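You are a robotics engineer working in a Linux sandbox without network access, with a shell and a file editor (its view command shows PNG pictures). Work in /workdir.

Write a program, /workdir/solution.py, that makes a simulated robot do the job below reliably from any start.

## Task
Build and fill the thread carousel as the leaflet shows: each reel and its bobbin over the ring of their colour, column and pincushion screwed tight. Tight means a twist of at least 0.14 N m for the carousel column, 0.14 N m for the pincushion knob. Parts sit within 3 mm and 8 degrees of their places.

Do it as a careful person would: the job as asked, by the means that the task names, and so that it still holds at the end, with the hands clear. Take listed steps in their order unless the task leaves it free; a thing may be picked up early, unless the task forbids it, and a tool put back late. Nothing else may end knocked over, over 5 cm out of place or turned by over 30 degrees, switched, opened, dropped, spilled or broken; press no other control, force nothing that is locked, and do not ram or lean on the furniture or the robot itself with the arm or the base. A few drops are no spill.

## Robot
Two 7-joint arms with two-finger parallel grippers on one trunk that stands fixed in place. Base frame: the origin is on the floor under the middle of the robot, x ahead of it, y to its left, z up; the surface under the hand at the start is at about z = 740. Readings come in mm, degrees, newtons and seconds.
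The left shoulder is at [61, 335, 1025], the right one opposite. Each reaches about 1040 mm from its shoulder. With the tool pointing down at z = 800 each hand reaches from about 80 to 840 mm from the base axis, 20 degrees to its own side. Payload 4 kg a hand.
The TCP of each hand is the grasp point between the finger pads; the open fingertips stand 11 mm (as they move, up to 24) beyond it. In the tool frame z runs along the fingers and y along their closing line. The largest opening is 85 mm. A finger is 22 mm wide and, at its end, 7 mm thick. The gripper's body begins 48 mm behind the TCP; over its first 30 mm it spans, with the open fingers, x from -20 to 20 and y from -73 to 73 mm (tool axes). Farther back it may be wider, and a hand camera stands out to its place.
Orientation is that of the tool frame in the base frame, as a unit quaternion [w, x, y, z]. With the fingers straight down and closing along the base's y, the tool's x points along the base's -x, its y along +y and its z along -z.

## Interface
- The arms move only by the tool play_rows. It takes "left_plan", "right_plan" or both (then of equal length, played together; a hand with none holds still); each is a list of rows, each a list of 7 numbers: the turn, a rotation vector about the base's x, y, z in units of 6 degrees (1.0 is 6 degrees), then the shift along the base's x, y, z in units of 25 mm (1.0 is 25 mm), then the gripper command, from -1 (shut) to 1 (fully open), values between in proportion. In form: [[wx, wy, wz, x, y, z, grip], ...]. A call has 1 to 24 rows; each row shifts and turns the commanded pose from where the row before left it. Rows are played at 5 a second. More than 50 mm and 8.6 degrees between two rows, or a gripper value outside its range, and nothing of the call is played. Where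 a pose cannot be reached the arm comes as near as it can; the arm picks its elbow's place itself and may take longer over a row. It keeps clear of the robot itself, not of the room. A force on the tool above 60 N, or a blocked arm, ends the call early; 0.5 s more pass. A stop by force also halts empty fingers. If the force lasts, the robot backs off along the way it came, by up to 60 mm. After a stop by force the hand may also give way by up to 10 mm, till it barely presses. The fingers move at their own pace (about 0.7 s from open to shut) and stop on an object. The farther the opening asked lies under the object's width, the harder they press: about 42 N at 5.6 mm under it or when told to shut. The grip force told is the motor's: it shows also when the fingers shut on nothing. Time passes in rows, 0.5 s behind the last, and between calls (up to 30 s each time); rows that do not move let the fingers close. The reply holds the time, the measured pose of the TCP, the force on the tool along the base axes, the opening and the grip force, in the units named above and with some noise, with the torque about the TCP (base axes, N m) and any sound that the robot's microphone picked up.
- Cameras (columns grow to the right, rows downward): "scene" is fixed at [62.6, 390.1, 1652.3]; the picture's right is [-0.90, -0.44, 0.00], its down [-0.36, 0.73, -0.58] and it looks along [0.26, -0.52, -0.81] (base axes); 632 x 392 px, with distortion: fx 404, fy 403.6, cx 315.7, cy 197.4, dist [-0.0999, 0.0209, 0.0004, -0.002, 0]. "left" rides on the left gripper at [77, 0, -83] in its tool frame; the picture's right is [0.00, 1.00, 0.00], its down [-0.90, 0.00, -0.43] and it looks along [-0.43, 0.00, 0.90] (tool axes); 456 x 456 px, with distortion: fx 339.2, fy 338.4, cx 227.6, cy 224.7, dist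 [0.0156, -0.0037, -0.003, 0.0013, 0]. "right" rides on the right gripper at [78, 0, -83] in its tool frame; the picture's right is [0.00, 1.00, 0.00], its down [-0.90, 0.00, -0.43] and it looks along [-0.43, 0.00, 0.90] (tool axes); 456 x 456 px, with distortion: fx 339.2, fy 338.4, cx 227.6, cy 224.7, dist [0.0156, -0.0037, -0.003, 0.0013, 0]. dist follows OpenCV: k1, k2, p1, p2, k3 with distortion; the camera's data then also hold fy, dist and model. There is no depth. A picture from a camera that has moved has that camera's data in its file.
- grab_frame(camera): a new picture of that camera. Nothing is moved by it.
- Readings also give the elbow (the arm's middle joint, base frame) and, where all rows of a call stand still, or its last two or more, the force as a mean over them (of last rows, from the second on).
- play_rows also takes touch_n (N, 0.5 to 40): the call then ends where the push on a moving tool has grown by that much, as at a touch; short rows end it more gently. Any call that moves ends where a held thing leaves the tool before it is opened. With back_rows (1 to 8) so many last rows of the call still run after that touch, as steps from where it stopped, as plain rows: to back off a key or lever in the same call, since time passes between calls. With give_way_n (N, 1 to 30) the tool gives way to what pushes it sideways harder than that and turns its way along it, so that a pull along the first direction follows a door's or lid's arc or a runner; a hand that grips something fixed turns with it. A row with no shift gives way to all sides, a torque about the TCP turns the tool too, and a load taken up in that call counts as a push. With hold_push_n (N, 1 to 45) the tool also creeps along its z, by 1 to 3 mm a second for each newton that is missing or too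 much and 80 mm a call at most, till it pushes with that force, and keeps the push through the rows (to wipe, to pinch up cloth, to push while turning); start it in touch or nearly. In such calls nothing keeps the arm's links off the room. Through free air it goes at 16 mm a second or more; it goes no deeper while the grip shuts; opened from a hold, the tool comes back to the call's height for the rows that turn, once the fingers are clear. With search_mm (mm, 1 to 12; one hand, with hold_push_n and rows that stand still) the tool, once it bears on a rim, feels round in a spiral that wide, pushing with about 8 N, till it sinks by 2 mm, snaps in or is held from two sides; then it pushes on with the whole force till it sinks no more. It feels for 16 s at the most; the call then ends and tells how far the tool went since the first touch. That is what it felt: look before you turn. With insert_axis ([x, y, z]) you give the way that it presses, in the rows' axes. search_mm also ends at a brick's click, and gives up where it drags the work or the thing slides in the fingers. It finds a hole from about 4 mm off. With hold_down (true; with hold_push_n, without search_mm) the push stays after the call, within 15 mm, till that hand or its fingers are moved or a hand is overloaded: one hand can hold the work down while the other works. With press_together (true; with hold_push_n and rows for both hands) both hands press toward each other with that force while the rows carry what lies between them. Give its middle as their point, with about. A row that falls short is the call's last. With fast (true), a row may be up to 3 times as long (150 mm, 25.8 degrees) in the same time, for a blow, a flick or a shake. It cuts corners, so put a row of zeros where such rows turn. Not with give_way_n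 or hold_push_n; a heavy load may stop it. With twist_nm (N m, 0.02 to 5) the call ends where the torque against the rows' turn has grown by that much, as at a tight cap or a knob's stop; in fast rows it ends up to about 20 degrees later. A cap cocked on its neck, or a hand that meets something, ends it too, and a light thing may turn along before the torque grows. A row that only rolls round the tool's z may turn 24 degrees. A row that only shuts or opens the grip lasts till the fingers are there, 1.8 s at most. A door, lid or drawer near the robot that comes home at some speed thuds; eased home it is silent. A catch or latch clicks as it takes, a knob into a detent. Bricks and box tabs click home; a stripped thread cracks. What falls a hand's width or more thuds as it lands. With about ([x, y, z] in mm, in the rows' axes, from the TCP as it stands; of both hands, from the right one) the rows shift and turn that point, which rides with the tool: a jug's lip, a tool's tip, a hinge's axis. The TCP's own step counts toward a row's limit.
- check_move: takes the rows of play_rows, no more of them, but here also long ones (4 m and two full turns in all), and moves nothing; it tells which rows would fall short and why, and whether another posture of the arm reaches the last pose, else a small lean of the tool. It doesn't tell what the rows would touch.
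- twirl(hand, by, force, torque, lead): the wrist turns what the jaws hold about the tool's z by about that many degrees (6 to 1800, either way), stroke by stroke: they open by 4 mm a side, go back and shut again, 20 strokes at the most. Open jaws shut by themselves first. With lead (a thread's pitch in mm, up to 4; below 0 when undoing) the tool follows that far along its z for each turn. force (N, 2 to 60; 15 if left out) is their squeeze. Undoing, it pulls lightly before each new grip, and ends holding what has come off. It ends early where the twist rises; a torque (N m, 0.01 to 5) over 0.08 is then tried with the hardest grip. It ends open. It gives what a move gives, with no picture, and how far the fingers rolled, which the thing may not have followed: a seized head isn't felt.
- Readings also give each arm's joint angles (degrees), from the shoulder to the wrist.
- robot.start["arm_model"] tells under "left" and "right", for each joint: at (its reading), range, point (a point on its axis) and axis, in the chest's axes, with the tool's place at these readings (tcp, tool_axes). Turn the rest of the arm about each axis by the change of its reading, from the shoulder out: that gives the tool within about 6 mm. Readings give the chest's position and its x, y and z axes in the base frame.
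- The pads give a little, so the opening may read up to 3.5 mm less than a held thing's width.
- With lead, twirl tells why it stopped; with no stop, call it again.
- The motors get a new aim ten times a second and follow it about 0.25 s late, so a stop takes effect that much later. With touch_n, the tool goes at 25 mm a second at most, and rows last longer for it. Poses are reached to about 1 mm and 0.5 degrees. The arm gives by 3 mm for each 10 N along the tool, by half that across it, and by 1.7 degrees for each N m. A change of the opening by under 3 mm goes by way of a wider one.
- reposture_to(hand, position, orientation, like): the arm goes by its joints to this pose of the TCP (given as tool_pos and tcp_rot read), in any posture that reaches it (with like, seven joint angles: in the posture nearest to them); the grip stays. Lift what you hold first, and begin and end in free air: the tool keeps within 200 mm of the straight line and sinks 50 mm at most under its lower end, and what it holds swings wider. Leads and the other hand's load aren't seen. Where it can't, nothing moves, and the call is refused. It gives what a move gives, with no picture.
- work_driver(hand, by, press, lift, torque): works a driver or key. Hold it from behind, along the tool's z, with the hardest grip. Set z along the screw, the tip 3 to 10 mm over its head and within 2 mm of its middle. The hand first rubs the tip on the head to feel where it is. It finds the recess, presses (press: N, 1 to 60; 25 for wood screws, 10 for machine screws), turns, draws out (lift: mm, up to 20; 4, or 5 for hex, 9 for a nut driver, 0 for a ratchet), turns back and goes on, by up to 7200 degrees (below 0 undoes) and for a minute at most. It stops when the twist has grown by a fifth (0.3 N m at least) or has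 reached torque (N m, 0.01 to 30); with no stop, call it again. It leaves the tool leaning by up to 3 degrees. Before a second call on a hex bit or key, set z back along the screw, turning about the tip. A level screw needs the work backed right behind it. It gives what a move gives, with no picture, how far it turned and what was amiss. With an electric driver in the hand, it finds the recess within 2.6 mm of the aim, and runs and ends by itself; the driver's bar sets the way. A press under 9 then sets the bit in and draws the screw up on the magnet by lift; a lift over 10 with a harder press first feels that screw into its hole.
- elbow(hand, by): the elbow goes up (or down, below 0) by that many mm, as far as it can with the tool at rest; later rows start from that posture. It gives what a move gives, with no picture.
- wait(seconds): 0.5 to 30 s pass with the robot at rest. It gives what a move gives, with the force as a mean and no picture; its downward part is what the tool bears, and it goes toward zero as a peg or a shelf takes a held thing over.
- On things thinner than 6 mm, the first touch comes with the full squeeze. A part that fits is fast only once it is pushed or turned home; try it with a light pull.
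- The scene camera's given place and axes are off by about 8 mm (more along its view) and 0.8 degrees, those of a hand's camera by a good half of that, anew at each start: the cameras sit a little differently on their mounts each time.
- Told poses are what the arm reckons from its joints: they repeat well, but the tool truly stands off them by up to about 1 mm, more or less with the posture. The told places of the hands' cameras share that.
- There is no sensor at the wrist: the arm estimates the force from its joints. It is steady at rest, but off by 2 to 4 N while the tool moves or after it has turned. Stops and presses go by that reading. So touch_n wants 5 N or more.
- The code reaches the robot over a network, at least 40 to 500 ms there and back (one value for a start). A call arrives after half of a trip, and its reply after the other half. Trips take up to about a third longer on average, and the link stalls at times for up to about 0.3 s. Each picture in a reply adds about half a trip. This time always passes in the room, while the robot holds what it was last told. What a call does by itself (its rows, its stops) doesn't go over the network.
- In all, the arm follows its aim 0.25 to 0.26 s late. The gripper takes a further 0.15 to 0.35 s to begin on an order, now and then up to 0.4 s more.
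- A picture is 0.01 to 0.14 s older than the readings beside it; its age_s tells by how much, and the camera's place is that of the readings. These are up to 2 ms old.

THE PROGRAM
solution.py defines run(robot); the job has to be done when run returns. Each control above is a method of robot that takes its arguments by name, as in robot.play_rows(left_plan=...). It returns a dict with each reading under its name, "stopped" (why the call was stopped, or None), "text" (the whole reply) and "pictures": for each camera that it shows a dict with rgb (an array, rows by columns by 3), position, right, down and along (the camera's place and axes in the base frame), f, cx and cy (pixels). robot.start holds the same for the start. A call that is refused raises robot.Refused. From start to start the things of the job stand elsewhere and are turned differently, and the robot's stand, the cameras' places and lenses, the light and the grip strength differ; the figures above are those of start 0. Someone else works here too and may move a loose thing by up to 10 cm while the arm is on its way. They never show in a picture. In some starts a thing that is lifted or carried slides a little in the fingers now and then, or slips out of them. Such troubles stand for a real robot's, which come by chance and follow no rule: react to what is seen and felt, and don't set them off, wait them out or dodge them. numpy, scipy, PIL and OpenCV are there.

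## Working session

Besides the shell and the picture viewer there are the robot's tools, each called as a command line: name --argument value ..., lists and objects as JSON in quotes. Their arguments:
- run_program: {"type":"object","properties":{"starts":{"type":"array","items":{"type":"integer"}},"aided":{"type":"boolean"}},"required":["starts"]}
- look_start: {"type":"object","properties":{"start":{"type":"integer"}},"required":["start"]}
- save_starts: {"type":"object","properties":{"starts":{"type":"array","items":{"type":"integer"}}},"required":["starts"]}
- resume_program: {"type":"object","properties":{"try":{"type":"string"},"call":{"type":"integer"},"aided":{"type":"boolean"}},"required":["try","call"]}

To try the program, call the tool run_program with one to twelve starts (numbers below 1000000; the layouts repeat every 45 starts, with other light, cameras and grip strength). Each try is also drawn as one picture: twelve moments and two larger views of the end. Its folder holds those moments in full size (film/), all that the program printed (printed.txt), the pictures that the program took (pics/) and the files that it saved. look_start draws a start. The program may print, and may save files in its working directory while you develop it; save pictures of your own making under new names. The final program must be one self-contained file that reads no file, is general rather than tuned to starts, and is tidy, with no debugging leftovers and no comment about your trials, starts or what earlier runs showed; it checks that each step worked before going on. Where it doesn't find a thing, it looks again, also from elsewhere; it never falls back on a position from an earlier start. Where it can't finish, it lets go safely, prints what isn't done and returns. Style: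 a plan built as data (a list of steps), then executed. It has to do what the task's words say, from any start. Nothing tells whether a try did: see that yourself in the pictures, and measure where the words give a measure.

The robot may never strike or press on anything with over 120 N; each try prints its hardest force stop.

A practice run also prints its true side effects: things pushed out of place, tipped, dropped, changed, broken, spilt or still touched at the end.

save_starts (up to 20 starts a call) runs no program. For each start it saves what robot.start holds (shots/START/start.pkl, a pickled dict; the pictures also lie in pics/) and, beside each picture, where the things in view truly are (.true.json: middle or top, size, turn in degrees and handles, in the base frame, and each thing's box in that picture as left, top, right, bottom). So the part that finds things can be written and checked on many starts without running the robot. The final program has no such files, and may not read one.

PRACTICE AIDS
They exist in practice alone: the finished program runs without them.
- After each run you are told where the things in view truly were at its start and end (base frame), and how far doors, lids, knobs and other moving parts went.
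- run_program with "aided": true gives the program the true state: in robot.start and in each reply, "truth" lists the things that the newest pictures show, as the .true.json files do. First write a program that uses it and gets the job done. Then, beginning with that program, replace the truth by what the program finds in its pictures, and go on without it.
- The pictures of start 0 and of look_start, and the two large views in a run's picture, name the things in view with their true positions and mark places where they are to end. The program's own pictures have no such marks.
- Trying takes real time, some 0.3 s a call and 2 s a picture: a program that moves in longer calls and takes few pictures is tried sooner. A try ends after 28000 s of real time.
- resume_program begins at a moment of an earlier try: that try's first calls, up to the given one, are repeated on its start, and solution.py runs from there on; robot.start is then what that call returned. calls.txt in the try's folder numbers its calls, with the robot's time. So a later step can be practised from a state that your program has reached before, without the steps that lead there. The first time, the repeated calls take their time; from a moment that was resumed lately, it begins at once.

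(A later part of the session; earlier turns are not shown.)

```bash
cd /workdir && cat src/a_shapes.py
```

```text
"""Build and fill the thread carousel. Lengths are in mm, angles in degrees, forces in N."""
import contextlib
import copy
import functools
import itertools
from collections import namedtuple

import cv2
import numpy as np
from scipy.spatial.distance import cdist
from scipy.spatial.transform import Rotation

TABLE = 740.0
MAT = 9.0
COLOURS = ("green", "blue", "red", "yellow")  # the rings, anticlockwise from above
RING_RADIUS = 62.0
STUD_RADIUS = 32.0
UP = np.array([0.0, 0.0, 1.0])


class Mishap(Exception):
    """Something did not go as planned."""


# ---------------------------------------------------------------- geometry

def norm(v):
    return np.sqrt(np.einsum("...i,...i", v, v))


def unit(v):
    return v / np.maximum(norm(v), 1e-9)[..., None]


def turn(vector):
    return Rotation.from_rotvec(vector, degrees=True).as_matrix()


def turn_of(matrix):
    return Rotation.from_matrix(matrix).as_rotvec(degrees=True)


def toward(angle):
    return np.stack([np.cos(np.radians(angle)), np.sin(np.radians(angle)), np.zeros(np.shape(angle))], -1)


def bearing(v):
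    return np.degrees(np.arctan2(v[..., 1], v[..., 0]))


def wrap(angle, period=360):
    return (angle + period / 2) % period - period / 2


def angle_between(a, b):
    return np.degrees(np.arccos(np.clip((unit(a) * unit(b)).sum(-1), -1, 1)))


def aligning(a, b):
    """The least turn that takes one direction to another."""
    return turn(unit(np.cross(a, b)) * angle_between(a, b))


def tilted(direction, tilt):
    """The turn that tips the vertical toward a compass direction."""
    return turn(tilt * toward(direction + 90))


def ramp(value, zero, one):
    return np.clip((value - zero) / (one - zero), 0, 1)


def grid(*axes):
    return np.stack(np.meshgrid(*axes, indexing="ij"), -1).reshape(-1, len(axes))


# ---------------------------------------------------------------- the parts' shapes

class Lathe:
    """A turned body. Each profile point is (radius, height, colour of the face that follows)."""

    def __init__(self, profile, at=(0, 0, 0)):
        self.at = np.array(at, float)
        self.rz = np.array([p[:2] for p in profile], float)
        self.step = np.roll(self.rz, -1, 0) - self.rz
        self.normal = unit(self.step[:, ::-1] * [1, -1])
        paint = [p[2] for p in profile]
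        self.sharp = np.array([paint[i] != paint[i - 1] or self.normal[i] @ self.normal[i - 1] < 0.6
                               for i in range(len(paint))])
        self.low = np.array([0, self.rz[:, 1].min() - 10])
        self.high = self.rz.max(0) + 10
        cells = grid(*(np.arange(a, b + 0.4, 0.25) for a, b in zip(self.low, self.high)))
        mirrored = np.vstack([self.rz, self.rz[::-1] * [-1, 1]]).astype(np.float32)
        depth = [-cv2.pointPolygonTest(mirrored, (r + 0.01, z), True) for r, z in cells.tolist()]
        self.field = np.array(depth, np.float32).reshape(len(np.unique(cells[:, 0])), -1)
        area = (2 * self.rz[:, 0] + self.step[:, 0]) * norm(self.step) * np.pi
        count = int(np.clip(area.sum() / 12, 12, 260))
        spread = (np.arange(count) + 0.5) / count * area.sum()
        face = np.searchsorted(np.cumsum(area), spread)
        share = (spread - np.cumsum(area)[face]) / area[face] + 1
        r, z = (self.rz[face] + share[:, None] * self.step[face]).T
        c, s = np.cos(np.arange(count) * 2.4), np.sin(np.arange(count) * 2.4)
        nr, nz = self.normal[face].T
        self.skin = (np.c_[r * c, r * s, z] + self.at, np.c_[nr * c, nr * s, nz] * area.sum() / count,
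                     np.array(paint)[face])

    def distance(self, points):
        q = points - self.at
        rz = np.stack([np.hypot(q[..., 0], q[..., 1]), q[..., 2]], -1)
        near = np.clip(rz, self.low, self.high)
        cell = ((near - self.low) * 4 + 0.5).astype(int)
        return self.field[cell[..., 0], cell[..., 1]] + norm(rz - near)

    def edges(self, eye, spacing):
        """Points and directions of the creases and contours that face the eye."""
        e = eye - self.at
        r, z = self.rz.T
        counts = np.where(r > 0, np.clip(2 * np.pi * r / spacing, 10, 120), 0).astype(int)
        i = np.repeat(np.arange(len(r)), counts)
        a = np.arange(len(i)) * 2 * np.pi / counts[i]
        c, s = np.cos(a), np.sin(a)
        before, after = (self.normal[j, 0] * (e[0] * c + e[1] * s - r[i]) + self.normal[j, 1] * (e[2] - z[i]) > 0
                         for j in (i - 1, i))
        shown = np.where(self.sharp[i], before | after, before ^ after)
        points, along = np.c_[r[i] * c, r[i] * s, z[i]][shown], np.c_[-s, c, 0 * a][shown]
        nr, nz = self.normal.T
        graze = (r - nz * (e[2] - z) / np.maximum(nr, 0.05)) / max(np.hypot(e[0], e[1]), 1e-6)
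        counts = np.where((nr > 0.05) & (abs(graze) < 1), 2 * np.round(norm(self.step) / spacing), 0).astype(int)
        i = np.repeat(np.arange(len(r)), counts)
        k = np.arange(len(i))
        rr, zz = (self.rz[i] + ((k % counts[i] // 2 * 2 + 1) / counts[i])[:, None] * self.step[i]).T
        a = np.arctan2(e[1], e[0]) + np.arccos(graze[i]) * (-1) ** k
        c, s = np.cos(a), np.sin(a)
        return (np.vstack([points, np.c_[rr * c, rr * s, zz]]) + self.at,
                np.vstack([along, np.c_[-nz[i] * c, -nz[i] * s, nr[i]]]))


class Block:
    """A box that stands on its frame's origin; only its top is looked for."""

    def __init__(self, size, paint):
        self.half = np.array(size) / 2
        self.low, self.high = np.array([0, -10]), np.array([norm(self.half[:2]), size[2]]) + 10
        self.at = np.zeros(3)
        top = grid(np.linspace(-0.8, 0.8, 7), np.linspace(-0.95, 0.95, 11), [2]) * self.half
        self.skin = (top, np.tile(UP, (len(top), 1)), np.array([paint] * len(top)))

    def distance(self, points):
        out = abs(points - self.half * UP) - self.half
        return norm(np.maximum(out, 0)) + np.minimum(out.max(-1), 0)

    def edges(self, eye, spacing):
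        x, y = (np.linspace(-1, 1, int(np.clip(2 * h / spacing, 4, 50))) for h in self.half[:2])
        points = np.vstack([grid(x, [-1, 1], [2]), grid([-1, 1], y, [2])]) * self.half
        return points, np.repeat(np.eye(3)[:2], [2 * len(x), 2 * len(y)], 0)


class Shape:
    """A main body, with details (rings, dots, studs) that repeat every `period` degrees.

    `tilts` are the ways it may come to rest; `grip` is the width at which the fingers take it and the
    stretch of its axis along which they may.
    """

    def __init__(self, body, paint, tilts=(0,), grip=None, details=(), period=0, reversible=False):
        self.bodies = [body, *details]
        self.paint, self.tilts, self.grip = paint, tilts, grip
        self.period, self.reversible = period, reversible
        self.radius, self.height = body.high - 10


def make_shapes():
    foot = Lathe([(0, 0, None), (75, 0, None), (75, 12, "brown"), (66, 18.5, "brown"), (5, 20, None), (5, 56, None),
                  (4, 56.5, None), (4, 67, None), (3, 68, "steel"), (0, 68, None)])
    washer = Lathe([(5.3, 0, "white"), (16, 0, None), (16, 4.7, "white"), (5.3, 4.7, None)])
    large = Lathe([(5.4, 0, "wood"), (82, 0, "wood"), (82, 14, "wood"), (16, 14, "wood"), (16, 29.5, "wood"),
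                   (5.4, 29.5, None)])
    rings = []
    for k, colour in enumerate(COLOURS):
        rings.append(Lathe([(0, 13.5, None), (19.3, 14.1, colour), (11.9, 14.1, "wood"), (3.2, 14.1, None),
                            (0, 14.1, None)], RING_RADIUS * toward(90 * k)))
    column = Lathe([(0, 0, "brown"), (13.6, 0, "brown"), (13.6, 9, "brown"), (11.1, 15, "brown"),
                    (12.5, 39, "brown"), (11, 62, "brown"), (13.6, 68, "brown"), (13.6, 73.5, "brown"),
                    (5, 73.5, None), (5, 106, None), (4, 107, None), (4, 117, None), (3, 118, "steel"), (0, 118, None)])
    peg = Lathe([(0, 0, "pale"), (2.1, 0, "pale"), (3, 1.5, "pale"), (3, 82.5, "pale"), (2.1, 84, "pale"),
                 (0, 84, "pale")])
    reel = Lathe([(3.6, 0, "pale"), (5.2, 0, "own"), (12.6, 0, "pale"), (15, 0.3, "pale"), (15, 2.9, "own"),
                  (14.3, 3.2, "own"), (14.3, 50.8, "own"), (15, 51.1, "pale"), (15, 53.7, "pale"),
                  (12.6, 54, "own"), (5.2, 54, "pale"), (3.6, 54, None)])
    bobbin = Lathe([(3.3, 0, "face"), (10.1, 0, "steel"), (10.1, 1, "own"), (10.1, 10.5, "steel"),
                    (10.1, 11.5, "face"), (3.3, 11.5, None)])
    dots = [Lathe([(0, 0, "own"), (2.2, 0, None), (2.2, 11.5, "own"), (0, 11.5, None)], 6.6 * toward(60 * k))
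            for k in range(6)]
    small = Lathe([(5.3, 0, "wood"), (44, 0, "wood"), (44, 8, "wood"), (13, 8, "wood"), (13, 31.7, "wood"),
                   (5.3, 31.7, None)])
    studs = [Lathe([(0, 7, None), (6, 7, None), (6, 8.1, "wood"), (6, 21.5, "wood"), (4.6, 23, "wood"),
                    (0, 23, None)], STUD_RADIUS * toward(120 * k)) for k in range(3)]
    knob = Lathe([(0, 0, None), (13, 0, None), (20, 6, None), (20, 16.7, "red"), (20.6, 20.5, "red"),
                  (19.6, 24.8, "red"), (17.4, 28.5, "red"), (12, 32.7, "red"), (6, 35, "red"), (0, 35.5, "red")])
    thimble = Lathe([(8, 0, "white"), (10, 0, "white"), (9.9, 3.2, "blue"), (9.8, 6.7, "white"),
                     (8.5, 21, "white"), (6.7, 24.5, "white"), (0, 24.5, None), (0, 22, None), (6.5, 21, None)])
    return {
        "mat": Shape(Block((300, 250, MAT), "teal"), "teal"),
        "rack": Shape(Block((28, 220, 16), "brown"), "brown"),
        "foot": Shape(foot, "brown"),
        "washer": Shape(washer, "white", (0, 24), (32, 0, 4.7), reversible=True),
        "large tier": Shape(large, "wood", (0,), (32, 16, 29.5), rings, 360),
        "column": Shape(column, "brown", (0, 90), (27, 62, 73)),
        "peg": Shape(peg, "pale", (0, 90), (6, 56, 83), reversible=True),
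        "reel": Shape(reel, "own", (0, 15, 90), (30, 0, 54), reversible=True),
        "bobbin": Shape(bobbin, "own", (0, 37, 65, 90), (20, 0, 11.5), dots, 60, reversible=True),
        "small tier": Shape(small, "wood", (0, 10), (26, 10, 31.7), studs, 120),
        "knob": Shape(knob, "red", (0, 22, 90), (40, 6, 22)),
        "thimble": Shape(thimble, "white", (0, 30, 65, 94, 180), (19, 0, 21)),
    }


SHAPES = make_shapes()


class Thing:
    """A shape at a pose: `t` is the middle of its underside, the third column of `R` its axis."""

    def __init__(self, kind, colour, R, t, score=0.0):
        self.kind, self.colour, self.shape = kind, colour, SHAPES[kind]
        self.R, self.t, self.score = R, np.array(t, float), score

    def __str__(self):
        return f"{self.colour} {self.kind}" if self.colour else self.kind

    @property
    def axis(self):
        return self.R[:, 2]

    @property
    def tilt(self):
        return angle_between(self.axis, UP)

    @property
    def middle(self):
        return self.point(self.shape.height / 2)

    @property
    def size(self):
        return np.hypot(self.shape.radius, self.shape.height / 2)

    def point(self, height):
        return self.t + height * self.axis

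    def at(self, R, t, score=None):
        return Thing(self.kind, self.colour, R, t, self.score if score is None else score)

    def about_middle(self, R, middle):
        return self.at(R, middle - R[:, 2] * self.shape.height / 2)

    def placed_by(self, R, t):
        """This thing, given in a frame that has the axes R and the origin t."""
        return self.at(R @ self.R, t + R @ self.t)

    def seen_from(self, R, t):
        return self.at(R.T @ self.R, (self.t - t) @ R)

    def take_pose(self, other):
        self.R, self.t, self.score = other.R, other.t, other.score

    def distance(self, points):
        local = (points - self.t) @ self.R
        solid = self.shape.bodies if self.kind == "small tier" else self.shape.bodies[:1]
        return np.min([body.distance(local) for body in solid], 0)


def fingertips(gap):
    """How far the fingertips stand beyond the TCP at an opening."""
    return np.interp(gap, [0, 10, 20, 30, 40, 60, 85], [24.1, 24.4, 24.3, 23.5, 22.5, 19.1, 11])


def gripper_boxes(gap):
    """Low and high corners, in tool axes, of the boxes that hold the fingers and the palm."""
    tip, y = fingertips(gap), gap / 2
    finger = np.array([[(-11, y, tip - 38), (11, y + 7, tip)],
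                       [(-8, y + 7, tip - 45), (8, y + 13.5, tip - 6)],
                       [(-16, y - 1, tip - 60), (16, y + 17, tip - 37)],
                       [(-15, y + 17, tip - 60), (15, min(y + 38, 75), tip - 42)],
                       [(-20, min(y - 1, 12), -90), (20, 62 + 0.3 * y, tip - 60)]])
    other = np.sort(finger * [1, -1, 1], 1)
    return np.concatenate([finger, other, [[(-14, -25, -100), (14, 25, -47)]]])
```

```bash
cd /workdir && cat src/b_vision.py
```

```text
# ---------------------------------------------------------------- pictures

CAMERA_PLACE = np.array([77.2, 0, -83.2])
CAMERA_AXES = np.array([[0, 1, 0], [-0.9028, 0, -0.43], [-0.43, 0, 0.9028]]).T
DEPTHS = np.r_[1:6:1.0, 6:30:2.5, 30:110:6]
ON_LEVEL = (5, 5, 0.02, 0.05, 0.05, 10)  # the slack of a thing that rests on flat ground
Outline = namedtuple("Outline", "points pixels normals share")


def sample(image, pixels):
    flat = pixels.reshape(-1, 2).astype(np.float32)
    rows = np.zeros((len(flat) // 512 + 1, 512, 2), np.float32)
    rows.reshape(-1, 2)[:len(flat)] = flat
    values = cv2.remap(image, rows, None, cv2.INTER_LINEAR)
    return values.reshape(-1, *image.shape[2:])[:len(flat)].reshape(*pixels.shape[:-1], *image.shape[2:])


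class View:
    """A hand camera's picture, with what is needed to compare shapes with it."""

    def __init__(self, picture, tcp, gap):
        self.rgb = picture["rgb"].astype(np.float32)
        self.focal = np.array([picture["f"], picture["fy"]])
        self.centre = np.array([picture["cx"], picture["cy"]])
        self.lens = np.asarray(picture["dist"], float)
        u, _, v = np.linalg.svd(np.stack([picture["right"], picture["down"], picture["along"]], 1))
        self.tool_R, self.tool_t = u @ v @ CAMERA_AXES.T, np.asarray(tcp, float)
        self.mount(np.zeros(6))
        self.boxes = gripper_boxes(gap) + [[-1.2], [1.2]]
        dx, dy = (cv2.Scharr(self.rgb, -1, a, 1 - a) / 32 for a in (1, 0))
        xx, yy, xy = (dx * dx).sum(2), (dy * dy).sum(2), (dx * dy).sum(2)
        floor = 12 + 0.003 * cv2.blur(self.rgb.max(2), (9, 9)) ** 2
        self.grain = cv2.GaussianBlur(np.dstack([xx - yy, 2 * xy]) / (xx + yy + floor)[..., None], (0, 0), 0.8)
        self.paints, self.load = {}, None

    def mount(self, error):
        """Put the camera where it is on its mount: `error` is a shift and a turn in its own axes."""
        axes = self.tool_R @ CAMERA_AXES
        self.R, self.eye = axes @ turn(error[3:]), self.tool_t + self.tool_R @ CAMERA_PLACE + axes @ error[:3]

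    def from_tool(self):
        """This view, with the tool's frame as its world."""
        view = copy.copy(self)
        view.R, view.eye = self.tool_R.T @ self.R, (self.eye - self.tool_t) @ self.tool_R
        view.tool_R, view.tool_t, view.load = np.eye(3), np.zeros(3), None
        return view

    def read_colours(self, white):
        glare = ramp(self.rgb[..., 1], 220, 245)
        rgb = (self.rgb / (white + glare[..., None] * (1 - white))).astype(np.float32)
        hue, sat, _ = cv2.split(cv2.cvtColor(cv2.GaussianBlur(rgb, (0, 0), 0.6), cv2.COLOR_RGB2HSV))
        least = rgb.min(2).clip(0, 255).astype(np.uint8)
        strokes = (np.ones((1, 51)), np.ones((51, 1)), np.eye(37), np.eye(37)[::-1])
        streaks = np.max([cv2.morphologyEx(least, cv2.MORPH_OPEN, k.astype(np.uint8)) for k in strokes], 0)

        def hued(low, high, fade, full):
            off = abs(wrap(hue - (low + high) / 2)) - (high - low) / 2
            return ramp(off, fade, 0) * ramp(sat / (1 - 0.55 * glare), 0.12, full)

        grey = ramp(sat, 0.32, 0.2)
        paints = dict(red=hued(-12, 6, 8, 0.42), yellow=hued(42, 55 + 10 * glare, 7, 0.48),
                      green=hued(100, 155, 18, 0.25), blue=hued(215, 240, 14, 0.3), teal=hued(172, 202, 14, 0.22),
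                      wood=hued(27, 39 + 15 * glare, 8, 0.27) * ramp(sat, 0.75, 0.6),
                      brown=hued(8, 24, 10, 0.25) * ramp(sat, 0.75, 0.6),
                      white=grey * ramp(least / (cv2.medianBlur(least, 91) + 6.0), 1.05, 1.35),
                      speck=grey * ramp(least / (streaks + 6.0), 1.03, 1.4))
        paints["pale"] = np.maximum(paints["wood"], ramp(self.rgb[..., 0], 235, 248) * ramp(least, 170, 200))
        paints["bare"] = np.maximum(ramp(sat, 0.27, 0.15), paints["teal"])
        self.paints = {name: image.astype(np.float32) for name, image in paints.items()}

    def project(self, points):
        q = (points - self.eye) @ self.R
        depth = np.maximum(q[..., 2], 1)
        x, y = np.clip(q[..., 0] / depth, -1.5, 1.5), np.clip(q[..., 1] / depth, -1.5, 1.5)
        k1, k2, p1, p2, k3 = self.lens
        r2 = x * x + y * y
        bulge = 1 + r2 * (k1 + r2 * (k2 + r2 * k3))
        return np.stack([x * bulge + 2 * p1 * x * y + p2 * (r2 + 2 * x * x),
                         y * bulge + p1 * (r2 + 2 * y * y) + 2 * p2 * x * y], -1) * self.focal + self.centre

    def across(self, points, along):
        """Pixels of points on an edge, and the edge's normals in the picture."""
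        pixels = self.project(points)
        return pixels, unit(self.project(points + 0.01 * along) - pixels)[:, ::-1] * [-1, 1]

    def scale(self, point):
        return self.focal[0] / max((point - self.eye) @ self.R[:, 2], 30)

    def shows(self, points, others=()):
        """Which points are in the frame, and hidden neither by the fingers nor by other things."""
        pixels = self.project(points)
        u, v = pixels.T
        shown = (u > 3) & (v > 3) & (u < self.rgb.shape[1] - 4) & (v < self.rgb.shape[0] - 4)
        rays = points - self.eye
        low = np.flatnonzero(shown & (v > self.centre[1] - 10))
        if len(low):
            slopes = 1 / (rays[low] @ self.tool_R + 1e-9).T[:, None]
            a, b = (self.boxes - (self.eye - self.tool_t) @ self.tool_R).transpose(1, 2, 0)[..., None] * slopes
            enter, leave = np.minimum(a, b).max(0), np.maximum(a, b).min(0)
            shown[low] = ~((enter < leave) & (enter < 1) & (leave > 0)).any(0)
        others = [*others, self.load] if self.load else others
        return shown & self.sees_past(points, others) if others else shown

    def sees_past(self, points, others):
        rays = points - self.eye
        shown = np.ones(len(points), bool)
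        length, rays = norm(rays), unit(rays)
        for other in others:
            passing = rays @ (other.middle - self.eye)
            chord = other.size ** 2 - norm(other.middle - self.eye) ** 2 + passing ** 2
            near = np.flatnonzero(shown & (chord > 0) & (passing - other.size < length - 1))
            if len(near):
                reach = passing[near, None] + np.sqrt(chord[near, None]) * np.linspace(-1, 1, int(other.size / 2) + 8)
                reach = np.minimum(reach, length[near, None] - 1.5)
                shown[near] = other.distance(self.eye + rays[near, None] * reach[..., None]).min(1) > -0.3
        return shown

    def steps(self, pixels, normals, reach):
        """The colour gradient along each normal, and the offsets at which it is taken."""
        offsets = np.arange(-reach - 1.5, reach + 1.51, 0.25)
        lines = pixels[:, None] + offsets[:, None] * normals[:, None]
        side = (normals[:, ::-1] * [0.8, -0.8])[:, None]
        profile = sample(self.rgb, np.stack([lines - side, lines, lines + side])).mean(0)
        return norm(profile[:, 6:] - profile[:, :-6]) / 1.5, offsets[3:-3]


def nearest_edge(gradient, offsets, reach):
    """For each row of gradients, the offset and the height of its best peak."""
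    inner = gradient[:, 1:-1]
    peaks = inner * (inner >= gradient[:, 2:]) * (inner >= gradient[:, :-2]) * (abs(offsets[1:-1]) <= reach)
    best = (peaks * np.exp(-0.5 * (offsets[1:-1] / reach) ** 2)).argmax(1)
    height = peaks[np.arange(len(best)), best]
    weight = np.maximum(gradient - 0.7 * height[:, None], 0) * (abs(offsets - offsets[best + 1, None]) < 1.2)
    return weight @ offsets / (weight.sum(1) + 1e-9), height


def solve(misfit, x, stiffness, softness, rounds=3):
    """Robust Gauss-Newton: shrink the weighted misfits, while `stiffness` holds x toward zero."""
    for _ in range(rounds):
        r, weight = misfit(x)
        slope = np.stack([misfit(x + d)[0] - r for d in np.eye(len(x)) * 0.01], 1) / 0.01
        weighted = slope.T * weight / (1 + (r / softness) ** 2)
        x = x - np.linalg.solve(weighted @ slope + stiffness, weighted @ r + stiffness @ x)
    return x


def agreement(grain, pixels, normals):
    """How well the edges at these pixels run square to the normals, summed."""
    wanted = np.c_[normals[:, 0] ** 2 - normals[:, 1] ** 2, 2 * normals[:, 0] * normals[:, 1]]
    return (sample(grain, pixels) * wanted).sum((-1, -2))


def calibrate(views):
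    """A camera's error on its mount, from the edges of the open finger pads, and its white."""
    lines = [((11, 49.25, -1), (11, 49.25, -24.5), 14), ((11, 44.16, 6), (11, 44.16, -24.5), 16),
             ((-11, 42.65, 5), (-11, 42.65, -20.5), 14), ((6, 42.65, 11), (-6, 42.65, 11), 8),
             ((11, 44.7, 7.65), (11, 48.2, 7.65), 4), ((11, 44.9, -26.5), (11, 48.5, -26.5), 5),
             ((10, 44.16, -26.5), (6.5, 44.16, -26.5), 3)]
    points = np.vstack([np.linspace(a, b, n) * [1, side, 1] for side in (1, -1) for a, b, n in lines])
    along = np.vstack([np.tile(np.subtract(b, a), (n, 1)) * [1, side, 1] for side in (1, -1) for a, b, n in lines])
    first = views[0]

    def pads(error):
        first.mount(error)
        return first.across(points @ first.tool_R.T + first.tool_t, along @ first.tool_R.T)

    grain = cv2.GaussianBlur(np.mean([view.grain for view in views], 0), (0, 0), 0.6)
    shifts = grid(np.arange(-51, 52, 1.5), np.arange(-51, 52, 1.5))[:, None]
    trials = []
    for x, z in grid([-7, 0, 7], np.arange(-15, 16, 1.5)):
        pixels, normals = pads(np.array([x, 0, z, 0, 0, 0]))
        scores = agreement(grain, pixels[::2] + shifts, normals[::2])
        trials.append((scores.max(), pixels + shifts[scores.argmax()]))
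    goal = max(trials, key=lambda trial: trial[0])[1]
    error = solve(lambda x: ((pads(x)[0] - goal).ravel(), 1), np.zeros(6), np.diag([0, 0, 0, 900, 900, 900]), 50)
    for reach, held in ((4, 9), (3, 9), (2, 1), (2, 0.3)):
        pixels, normals = pads(error)
        steps = [view.steps(pixels, normals, reach) for view in views]
        gradient = np.mean([g / np.maximum(g.max(1, keepdims=True), 12) for g, _ in steps], 0)
        offset, height = nearest_edge(gradient, steps[0][1], reach)
        goal = pixels + offset[:, None] * normals
        error = solve(lambda x: (((pads(x)[0] - goal) * normals).sum(1), height ** 2), error,
                      np.diag([0, 0, 0, held, held, held]), 0.2 * reach)
    colours = np.vstack([view.rgb[:230:4, ::4].reshape(-1, 3) for view in views])
    colours = colours[(colours.max(1) > 35) & (colours.max(1) < 245)]
    white = np.mean([view.rgb[390:430, np.r_[:30, -30:0]].mean((0, 1)) for view in views], 0)
    for limit in (0.2, 0.12, 0.08):
        balanced = colours / white
        greys = colours[np.ptp(balanced, axis=1) < limit * balanced.max(1)]
        white = np.median(greys / greys.mean(1, keepdims=True), 0)
    return error, white


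# ---------------------------------------------------------------- matching shapes with pictures

def unhidden(thing, points, view, others):
    """Which of a thing's own points (in its frame) the view can see."""
    rays = unit((view.eye - thing.t) @ thing.R - points)
    depths = DEPTHS[DEPTHS < 2 * thing.size]
    solid = thing.shape.bodies if thing.kind == "small tier" else thing.shape.bodies[:1]
    free = np.all([body.distance(points[:, None] + rays[:, None] * depths[:, None]).min(1) > -0.3
                   for body in solid], 0)
    shown = free.copy()
    shown[free] = view.shows(points[free] @ thing.R.T + thing.t, others)
    return shown, shown.sum() / max(free.sum(), 1)


def outline(thing, view, others, plain=False):
    eye = (view.eye - thing.t) @ thing.R
    spacing = max(2.5 / view.scale(thing.middle), thing.size / 18)
    edges = [body.edges(eye, spacing) for body in thing.shape.bodies[:1 if plain else None]]
    points, along = (np.vstack(column) for column in zip(*edges))
    shown, share = unhidden(thing, points, view, others)
    pixels, normals = view.across(points[shown] @ thing.R.T + thing.t, along[shown] @ thing.R.T)
    return Outline(points[shown], pixels, normals, share)


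def evidence(thing, view, others, moves, plain):
    """How well the view bears the thing out, after each of these moves; and how much of it shows."""
    line = outline(thing, view, others, plain)
    if len(line.points) < 8:
        return np.zeros(len(moves)), 0
    shifts = (view.project(thing.middle + moves) - view.project(thing.middle))[:, None]
    edges = agreement(view.grain, line.pixels + shifts, line.normals) / len(line.points)
    points, normals, paints = (np.concatenate(column) for column in
                               zip(*(body.skin for body in thing.shape.bodies[:1 if plain else None])))
    weight = (normals * unit((view.eye - thing.t) @ thing.R - points)).sum(1)
    facing = np.flatnonzero(weight > 0)
    facing = facing[unhidden(thing, points[facing], view, others)[0]]
    pixels, paints, weight = view.project(points[facing] @ thing.R.T + thing.t), paints[facing], weight[facing]
    inside, total = 0, 1e-6
    for paint in set(paints) - {None, "steel"}:
        these = paints == paint
        image = view.paints[thing.colour if paint in ("own", "face") else paint]
        found = sample(image, pixels[these] + shifts) @ weight[these] / weight[these].sum()
        worth = np.sqrt(weight[these].sum())
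        inside, total = inside + worth * (np.minimum(3 * found, 1) if paint == "face" else found), total + worth
    hull = cv2.convexHull(line.pixels.astype(np.float32))[:, 0]
    rim = hull + unit(hull - hull.mean(0)) * 4
    spill = sample(view.paints[thing.colour or thing.shape.paint], rim + shifts).mean(1)
    return edges + 0.5 * inside / total - (0.1 if thing.kind == "peg" else 0.3) * spill * line.share ** 4, line.share


def best_move(thing, views, others, moves, plain=False):
    """The thing after the move that suits the views best, with its score."""
    scores, shares = zip(*(evidence(thing, view, others, moves, plain) for view in views))
    total = np.dot(shares, scores) / (sum(shares) + 0.15)
    return thing.at(thing.R, thing.t + moves[total.argmax()], total.max())


def score(thing, views, others):
    return best_move(thing, views, others, np.zeros((1, 3))).score


def best_of(things):
    return max(things, key=lambda thing: thing.score)


def level_moves(span, step):
    ticks = np.arange(-(span // step), span // step + 1) * step
    return grid(ticks, ticks, [0])


def refine(thing, views, others, slack, prior=None, axes=np.eye(3), reaches=(3, 2, 1.5)):
    """Fit the pose to the edges. `slack` tells how far it may shift along and turn about `axes`."""
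    prior = prior or thing
    stiffness = np.diag(1 / np.square(slack, dtype=float))
    x = np.r_[(thing.middle - prior.middle) @ axes, turn_of(thing.R @ prior.R.T) @ axes]

    def posed(x):
        return prior.about_middle(turn(axes @ x[3:]) @ prior.R, prior.middle + axes @ x[:3])

    for reach in reaches:
        found = []
        for view in views:
            line = outline(posed(x), view, others)
            if len(line.points) >= 8:
                offset, height = nearest_edge(*view.steps(line.pixels, line.normals, reach), reach)
                weight = height ** 2 / (height ** 2 + 36) * min(1, 60 / len(height)) * 2
                found.append((view, line, line.pixels + offset[:, None] * line.normals, weight))

        def misfit(x):
            trial = posed(x)
            return (np.concatenate([((view.project(line.points @ trial.R.T + trial.t) - goal) * line.normals).sum(1)
                                    for view, line, goal, _ in found]), np.concatenate([f[3] for f in found]))

        if found:
            x = solve(misfit, x, stiffness, 0.4 * reach, 2)
    return best_move(posed(x), views, others, np.zeros((1, 3)))


def best_spin(thing, views, others):
    """Turn a thing about its axis till its rings, dots or studs match."""
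    period = thing.shape.period
    if not period:
        return thing
    step = min(12, 300 / thing.shape.radius)
    moves = level_moves(1, 1)
    return best_of(best_move(thing.at(thing.R @ turn(a * UP), thing.t), views, others, moves)
                   for a in wrap(np.arange(0, period, step), period))


def best_views(views, point, others, count):
    """The views that show most of the space round a point, the nearest first."""
    probes = point + grid([-14, 0, 14], [-14, 0, 14], [8])
    worth = [view.shows(probes, others).mean() * view.scale(point) for view in views]
    return [views[i] for i in np.argsort(worth)[::-1][:count] if worth[i] > 0]


def track(thing, views, others, span, slack):
    """The pose of a thing that is known but for a small shift on the level."""
    pixel = 1 / max(view.scale(thing.middle) for view in views)
    return refine(best_move(thing, views, others, level_moves(span, max(pixel, span / 12))), views, others, slack)


def best_lean(thing, hole, views, others):
    """The pose of a thing that stands loosely in a hole."""
    def best(leans):
        return best_of(best_move(thing.at(turn(lean), hole), views, others, np.zeros((1, 3))) for lean in leans)

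    rough = best(lean for lean in level_moves(3.6, 0.6) if norm(lean) < 3.7)
    return best(turn_of(rough.R) + level_moves(0.41, 0.2))


def rest_poses(thing, spot, floors, tilts):
    """The ways in which the thing may rest at a spot, on floors of these heights."""
    shape = thing.shape
    for tilt in tilts:
        lying = 85 < tilt < 100
        if tilt and not lying and tilt < 180 and len(floors) == 1:
            continue
        step = 360 if tilt in (0, 180) else 45 if tilt < 45 else min(30, 500 / shape.height)
        for direction in np.arange(0, 180 if lying and shape.reversible else 360, step):
            R = tilted(direction, tilt)
            lowest = ((shape.bodies[0].skin[0] - shape.height / 2 * UP) @ R[2]).min()
            for floor in floors if lying or tilt in (0, 180) else floors[:1]:
                yield thing.about_middle(R, np.r_[spot[:2], floor - lowest])


def locate(thing, spot, views, others, floors, span, tilts=None, keep=3):
    """The resting pose near a spot that suits the views best."""
    pixel = 1 / max(view.scale(spot) for view in views)
    moves = level_moves(span, max(1.5 * pixel, span / 10))
    trials = [best_move(pose, views, others, moves, plain=True)
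              for pose in rest_poses(thing, spot, floors, tilts or thing.shape.tilts)]
    trials.sort(key=lambda t: -t.score)
    chosen = trials[:keep] + [t for t in trials[keep:] if t.tilt < 1][:1]
    results = []
    for trial in chosen:
        if 85 < trial.tilt < 100 and thing.shape.height > 80:
            trial = best_move(trial, views, others, np.arange(-45, 45)[:, None] * trial.axis, plain=True)
        trial = best_move(trial, views, others, level_moves(2 * pixel, pixel), plain=True)
        trial = best_spin(trial, views, others)
        if abs(wrap(trial.tilt, 90)) < 1:
            results.append(refine(trial, views, others, ON_LEVEL))
            results[-1].score += 0.02
        if 1 < trial.tilt < 179:
            results.append(refine(trial, views, others, (5, 5, 1.5, 8, 8, 10)))
    return best_of(results)
```

```bash
cd /workdir && cat src/c_bench.py tmp/hooks.py tmp/mk.py tmp/ed.py
```

```text
# ---------------------------------------------------------------- the table and what stands on it

CELL = 3.0
CELLS = grid(np.arange(170, 950, CELL), np.arange(-640, 640, CELL), [0]).reshape(260, -1, 3)
DECKS = {"mat": MAT, "rack": 16, "foot": 20, "large tier": 14, "small tier": 8}  # flat tops that things may lie on
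SEEN, SURE = 0.5, 0.85  # the scores at which a match counts, and at which the search ends


def cell_of(points):
    index = np.clip((points[..., :2] - CELLS[0, 0, :2]) / CELL + 0.5, 0, np.subtract(CELLS.shape[:2], 1)).astype(int)
    return index[..., 0], index[..., 1]


class Bench:
    """What is known of the table: the mats, the things on it, the leaflet, and where others' things lie."""

    def __init__(self):
        self.mats, self.things = [], []
        self.leaflet = None
        self.foreign = np.zeros(CELLS.shape[:2], bool)
        self.mounds = np.zeros(CELLS.shape[:2])

    def of_kind(self, kind, colour=None):
        return [t for t in self.things if t.kind == kind and colour in (None, t.colour)]

    def besides(self, *things):
        return [t for t in self.things if t not in things]

    def floors(self, spot, reach, without=None):
        """The heights that the ground may have within reach of a spot."""
        ring = np.r_[spot[:2], 0] + reach * toward(np.arange(0, 360, 30))
        heights = np.full(len(ring), TABLE)
        for deck in self.mats + self.besides(without):
            if deck.kind in DECKS and deck.tilt < 3:
                top = deck.t[2] + DECKS[deck.kind]
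                heights = np.where(deck.distance(ring + (top - 4) * UP) < 0, np.maximum(heights, top), heights)
        return list(np.unique(heights.round(1)))

    def vacant(self, point):
        return (not self.foreign[cell_of(point)] and self.before_leaflet(point) > 8
                and all(t.distance(point) > 2 for t in self.things))

    def mark_foreign(self, area, margin, height):
        """Keep out of an area, and above a mound that rises from `margin` outside its rim."""
        inset = CELL * (cv2.distanceTransform(area, cv2.DIST_L2, 3) - cv2.distanceTransform(1 - area, cv2.DIST_L2, 3))
        self.foreign |= area > 0
        self.mounds = np.maximum(self.mounds, TABLE + np.minimum(1.5 * (inset + margin), height))

    def before_leaflet(self, points):
        """The distance of points from the leaning leaflet; below 0 behind it."""
        foot, facing = self.leaflet
        q = points - foot
        beside = np.maximum(abs(q @ np.cross(UP, facing)) - 300, 0)
        front = q @ facing * np.cos(np.radians(25)) + q[..., 2] * np.sin(np.radians(25))
        return np.max([front, np.where(beside > 0, beside, front), q[..., 2] - 300], 0)


class Plan:
    """The views' colours laid out as seen from above, at one height."""

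    def __init__(self, views, height, others=()):
        self.points = (CELLS + height * UP).reshape(-1, 3)
        self.layers = [(view, np.flatnonzero(view.shows(self.points, others))) for view in views]

    def hide(self, thing):
        self.layers = [(view, cells[view.sees_past(self.points[cells], [thing])]) for view, cells in self.layers]

    @property
    def cover(self):
        cells = np.concatenate([cells for _, cells in self.layers])
        return np.bincount(cells, minlength=len(self.points)).reshape(CELLS.shape[:2])

    def of(self, paint):
        total = np.zeros(len(self.points))
        for view, cells in self.layers:
            total[cells] += sample(view.paints[paint], view.project(self.points[cells]))
        return (total.reshape(CELLS.shape[:2]) / np.maximum(self.cover, 1)).astype(np.float32)

    def spots(self, paint, radius, count):
        """The middles of the clearest patches of this colour and size, on bare ground."""
        def blur(image, size):
            return cv2.GaussianBlur(image, (0, 0), size / CELL)
        colour, seen = self.of(paint), (self.cover > 0).astype(np.float32)
        bare = blur(self.of("bare"), radius + 12) / (blur(seen, radius + 12) + 0.01)
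        strength = (blur(colour, 0.55 * radius) - blur(colour, 1.4 * radius)) * ramp(bare, 0.15, 0.45)
        peak = (strength == cv2.dilate(strength, np.ones((7, 7)))) & (strength > 0.01)
        return CELLS[peak][np.argsort(-strength[peak])][:count]


def teal_patches(views):
    """The outlines, on the table, of the patches that may be mats; the largest first."""
    teal = cv2.morphologyEx((Plan(views, TABLE + MAT).of("teal") > 0.45).astype(np.uint8), cv2.MORPH_OPEN,
                            np.ones((4, 4)))
    contours = sorted(cv2.findContours(teal, cv2.RETR_EXTERNAL, cv2.CHAIN_APPROX_NONE)[0], key=cv2.contourArea)
    return [CELLS[c[:, 0, 1], c[:, 0, 0]] for c in contours[::-1] if cv2.contourArea(c) * CELL ** 2 > 3000]


def find_block(kind, spot, height, views, others, span):
    trials = (best_move(Thing(kind, None, turn(yaw * UP), np.r_[spot[:2], height]), views, others,
                        level_moves(span, 3)) for yaw in np.arange(-14, 15, 2))
    return refine(best_of(trials), views, others, (5, 5, 0.3, 0.02, 0.02, 5), reaches=(5, 3, 2))


def find_leaflet(views, rack):
    """The leaflet's lower edge, behind the rack: a straight line with brighter paper beyond it."""
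    best = (-np.inf, None, None)
    for yaw in np.arange(-12, 12.1, 1):
        facing = -toward(yaw)
        lines = grid(np.arange(60, 230, 2), np.arange(-190, 150, 10), [0]) @ turn(yaw * UP).T
        points = lines + np.r_[rack.t[:2], TABLE]
        steps, counts = np.zeros(len(points)), np.zeros(len(points))
        for view in views:
            shown = view.shows(points)
            paper, ground = (sample(view.rgb, view.project(points[shown] + d * facing)).min(1) + 5 for d in (-2, 4))
            steps[shown] += np.clip(np.log(paper / ground), -0.5, 0.5)
            counts[shown] += 1
        scores = (steps / np.maximum(counts, 1)).reshape(85, -1).mean(1)
        if scores.max() > best[0]:
            best = (scores.max(), np.r_[rack.t[:2], TABLE] - facing * (60 + 2 * scores.argmax()), facing)
    return best[1:]


def find_cloth(plan):
    """The area that the yellow cloth covers."""
    yellow = cv2.morphologyEx((plan.of("yellow") > 0.3).astype(np.uint8), cv2.MORPH_CLOSE, np.ones((3, 3)))
    core = cv2.morphologyEx(yellow, cv2.MORPH_OPEN, cv2.getStructuringElement(cv2.MORPH_ELLIPSE, (9, 9)))
    count, labels, stats, _ = cv2.connectedComponentsWithStats(core)
    if count < 2:
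        return core
    heap = (labels == 1 + stats[1:, cv2.CC_STAT_AREA].argmax()).astype(np.uint8)
    for _ in range(5):
        heap |= cv2.dilate(heap, np.ones((3, 3))) & yellow
    return heap | cv2.dilate(heap, np.ones((41, 21))) & (plan.cover == 0)


def find_next_table(plan, rack):
    """The area from where, beyond the rack, the ground turns to wood."""
    share = plan.of("wood").sum(0) / ((plan.cover > 0).sum(0) + 20)
    edge = CELLS[0, (share > 0.4) & (CELLS[0, :, 1] < rack.t[1]), 1].max(initial=-np.inf)
    return (CELLS[..., 1] <= edge).astype(np.uint8)


def find_loose(bench, thing, views, plan):
    """Matches for a loose thing, on the table and the mats, where no other thing is known to be."""
    shape, found = thing.shape, []
    paint = thing.colour or {"white": "speck"}.get(shape.paint, shape.paint)
    spots = plan.spots(paint, max(shape.radius, 8), 60) + (TABLE + 10) * UP
    for spot in itertools.islice(filter(bench.vacant, spots), 8):
        near = best_views(views, spot, bench.things, 3)
        if near:
            match = locate(thing, spot, near, bench.things, bench.floors(spot, shape.radius + 8), 10 + thing.size / 4)
            if bench.vacant(match.middle):
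                found.append(match)
        if found and found[-1].score > SURE:
            break
    return found


def find_fallen(bench, thing, views):
    """Matches for a thing below where it was last known to be, also on top of other things."""
    matches = (locate(thing, spot, views, bench.things, bench.floors(spot, 25), 22, keep=2)
               for spot in thing.middle + level_moves(40, 40))
    return [match for match in matches if bench.vacant(match.middle)]


def find_pegs(rack, views, others):
    """The pegs that stand in the rack."""
    pegs = [Thing("peg", None, np.eye(3), rack.t + rack.R[:, 1] * y) for y in (90, 30, -30, -90)]
    for peg in pegs:
        near = best_views(views, peg.point(70), others, 3)
        peg.take_pose(refine(best_move(peg, near, others, level_moves(5, 1)), near, others,
                             (3, 3, 0.5, 0.5, 0.5, 1)))
    return pegs


LOOSE = [("foot", None), ("large tier", None), ("small tier", None), ("column", None),
         *(("reel", c) for c in COLOURS), ("knob", None), *(("bobbin", c) for c in COLOURS), ("washer", None),
         *[("thimble", None)] * 3]


def read_bench(views):
    """All that these views of the whole table show."""
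    bench, patches = Bench(), teal_patches(views)[:2]
    if not patches:
        raise Mishap("the mats are not to be found")
    for patch in patches:
        spot = (patch.min(0) + patch.max(0)) / 2
        bench.mats.append(find_block("mat", spot, TABLE, views, (), 30))
    brown = Plan(views, TABLE + MAT + 16).of("brown")
    bar = cv2.blur(brown, (73, 9)) - cv2.blur(brown, (73, 27))
    bar *= np.min([mat.distance(CELLS + (TABLE + 4) * UP) for mat in bench.mats], 0) < 0
    rack = find_block("rack", CELLS.reshape(-1, 3)[bar.argmax()], TABLE + MAT, views, (), 15)
    bench.leaflet = find_leaflet(views, rack)
    bench.things = [rack]
    bench.things += find_pegs(rack, views, [rack])
    plan = Plan(views, TABLE + 16, bench.things)
    bench.mark_foreign(find_next_table(plan, rack), -40, 130)
    for kind, colour in LOOSE:
        thing = Thing(kind, colour, np.eye(3), np.zeros(3))
        found = best_of([thing, *find_loose(bench, thing, views, plan)])
        if found.score > SEEN:
            bench.things.append(found)
            plan.hide(found)
        if kind == "knob":
            bench.mark_foreign(find_cloth(plan), 10, 100)
    return bench


# ======== development hooks
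import pickle, time, traceback, re, base64, zlib
np.set_printoptions(suppress=True, linewidth=200, precision=1)
_LOG = open('log.txt', 'w')
def log(*a): print(*a, file=_LOG, flush=True)
def _f(x):
    if isinstance(x, Thing): return f'<{x} {x.t} tilt {x.tilt:.1f} s {x.score:.2f}>'
    if isinstance(x, Transfer): return f'[{x.arm.hand} cost {x.cost:.1f} pick {x.pick.pose} {x.pick.cost:.1f} place {x.place.pose} {x.place.cost:.1f}]'
    if isinstance(x, Step): return x.name
    if isinstance(x, Arm): return x.hand
    if isinstance(x, View): return f'v{x.n}'
    if isinstance(x, (list, tuple)): return '(' + ', '.join(map(_f, x)) + ')'
    return str(x)
class _Spy:
    def __init__(s, r): s.r = r; s.start = r.start; s.Refused = r.Refused; s.n = 0; s.job = None; s.t = 0
    def __getattr__(s, name):
        def call(**kw):
            r = getattr(s.r, name)(**kw); s.n += 1
            h = kw.get('hand') or kw.get('camera') or ('left' if 'left_plan' in kw else 'right')
            opt = {k: v for k, v in kw.items() if 'plan' not in k and k not in ('hand', 'like', 'orientation', 'position')}
            extra = [x for x in r['text'].split('\n') if not x.startswith(('left_', 'right_', 'chest', 'time_s', 'truth', 'every row', 'stopped')) and 'allow a turn' not in x]
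            if name == 'grab_frame':
                s.pic = r['pictures'][h]; s.truth = r.get('truth'); return r
            if name == 'check_move':
                if extra: log('    #%d check' % s.n, extra)
                return r
            s.t = r['time_s']
            log('    #%d %.0fs %s %s %s n%d' % (s.n, r['time_s'], name[:5], h[0], opt or '', len(kw.get(h + '_plan', []))), r[h + '_tool_pos'], 'F', r[h + '_force'], 'Tz', r[h + '_ft_torque'][2], 'g', r[h + '_finger_gap'], r[h + '_grasp_force'], (r['stopped'] or '').replace('the force on the tool changed by as much as was asked','TOUCH')[:110].split('; the comm')[0], extra or '')
            return r
        return call
def _state(job):
    b = job.bench; T = b.things
    return dict(mats=[(t.kind, t.colour, t.R, t.t) for t in b.mats], things=[(t.kind, t.colour, t.R, t.t) for t in T], leaflet=b.leaflet,
                foreign=b.foreign, mounds=b.mounds.round().astype(np.int16), mounted={k: T.index(t) for k, t in job.mounted.items() if t in T},
                cams=[a.camera for a in job.arms], loads=[a.load and (a.load.kind, a.load.colour, a.load.R, a.load.t) for a in job.arms])
def _restore(job, d):
    b = job.bench; b.mats = [Thing(*t) for t in d['mats']]; b.things = [Thing(*t) for t in d['things']]; b.leaflet = d['leaflet']
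    b.foreign = d['foreign']; b.mounds = d['mounds'] * 1.0; job.mounted = {k: b.things[i] for k, i in d['mounted'].items()}
    for a, c in zip(job.arms, d['cams']): a.camera = c
_look = Arm.look
def _look2(arm):
    v = _look(arm); spy = arm.robot; v.n = spy.n; st = _state(spy.job); st.pop('foreign'); st.pop('mounds')
    pickle.dump(dict(pictures={arm.hand: spy.pic}, truth=spy.truth or [], last={arm.hand + '_tool_pos': arm.t, arm.hand + '_finger_gap': arm.gap}, state=st), open(f'{spy.n}.pkl', 'wb'))
    return v
Arm.look = _look2
_follow = Arm.follow
def _follow2(arm, way):
    _follow(arm, way)
Arm.follow = _follow2
def _wrap(name, after=None, Job=Job):
    f = getattr(Job, name)
    def g(job, *a, **k):
        t0 = time.process_time()
        try: r = f(job, *a, **k)
        except Exception as e:
            log('  !', name, _f(a), repr(e)); raise
        log('  ' + name, _f(a), '->', _f(r), after(job, *a) if after else '', 'cpu %.1f' % (time.process_time() - t0)); return r
    setattr(Job, name, g)
_wrap('update', lambda j, t, *a: _tr(j.robot, t))
_wrap('is_seated', lambda j, a, t, s: _tr(j.robot, t))
for _n in ('choose', 'search', 'screw', 'recover', 'review', 'find_carousel'): _wrap(_n)
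def _tr(spy, t):
    key = {'large tier': 'large', 'small tier': 'small', 'reel': 'cotton reel', 'bobbin': 'steel bobbin'}.get(t.kind, t.kind)
    c = [x for x in spy.truth or [] if key in x['name'] and 'centre' in x and norm(np.array(x['centre']) - t.middle) < 25]
    return ' ERR %s tilt %.0f/%s' % ((t.middle - c[0]['centre']).round(1), t.tilt, c[0]['tilt']) if c else ''
_wrap('catch_thread')
_wrap('grip', lambda j, t, tr: _f(tr.arm.load))
_wrap('check_load', lambda a, v: _f(a.load) + str(a.load.axis * 57.3) + _tr(a.robot, a.carried), Arm)
_wrap('follow_carousel', lambda j, v, s, *c: _f(j.mounted[s.base]) + str(j.mounted[s.base].axis[:2] * 57.3) + ' spin %.1f' % bearing(j.mounted.get('large tier', j.mounted['foot']).R[:, 0]))
_wrap('insert', lambda j, a, s: 'off %s' % (a.carried.t - j.seat(s).t))
_carry = Job.carry_out
def _carry2(job, step, thing):
    if step.name in job.mounted and RESUME and step.name in RESUME['mounted']: return True
    if STOP and step.name == STOP: raise SystemExit
    log(f'== {step.name} after call {job.robot.n} at {job.robot.t:.0f}s'); pickle.dump(_state(job), open(f'state_{job.robot.n}.pk', 'wb'))
    return _carry(job, step, thing)
Job.carry_out = _carry2
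_survey = Job.survey
def _survey2(job):
    job.robot.job = job
    if RESUME:
        _restore(job, RESUME)
        for a in job.arms: a.opening = WIDE if a.gap > 84 else a.gap
    else: _survey(job)
    for t in job.bench.things: log(_f(t))
Job.survey = _survey2
_run = run
def run(robot):
    try: _run(_Spy(robot))
    except SystemExit: pass
    except Exception:
        log(traceback.format_exc()); print(traceback.format_exc()[-300:])
"""mk.py [final] | [state.pk|-] [stop step] [extra.py]"""
import sys,glob,zlib,base64
s=''.join(open(f).read() for f in sorted(glob.glob('/workdir/src/[a-z]_*.py')))
a=sys.argv[1:]+['-']*3
if a[0]!='final':
    s+=open('/workdir/tmp/hooks.py').read()
    s+='RESUME = '+('None' if a[0]=='-' else 'pickle.loads(zlib.decompress(base64.b64decode(%r)))'%base64.b64encode(zlib.compress(open(a[0],'rb').read())))+'\n'
    s+='STOP = %r\n'%(None if a[1]=='-' else a[1])
    if a[2]!='-': s+=open(a[2]).read()
open('/workdir/solution.py','w').write(s); compile(s,'s','exec')
def sub(p,a,b,n=1):
    s=open(p).read(); assert s.count(a)>=1,(p,a); open(p,'w').write(s.replace(a,b) if n==0 else s.replace(a,b,n))
def between(p,a,b,new):
    s=open(p).read(); i=s.index(a); j=s.index(b,i) if b else len(s); open(p,'w').write(s[:i]+new+s[j:])
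A,B,C,D,E,F=('/workdir/src/'+x for x in ('a_shapes.py','b_vision.py','c_bench.py','d_arm.py','e_planner.py','f_job.py'))
H='/workdir/tmp/hooks.py'
```

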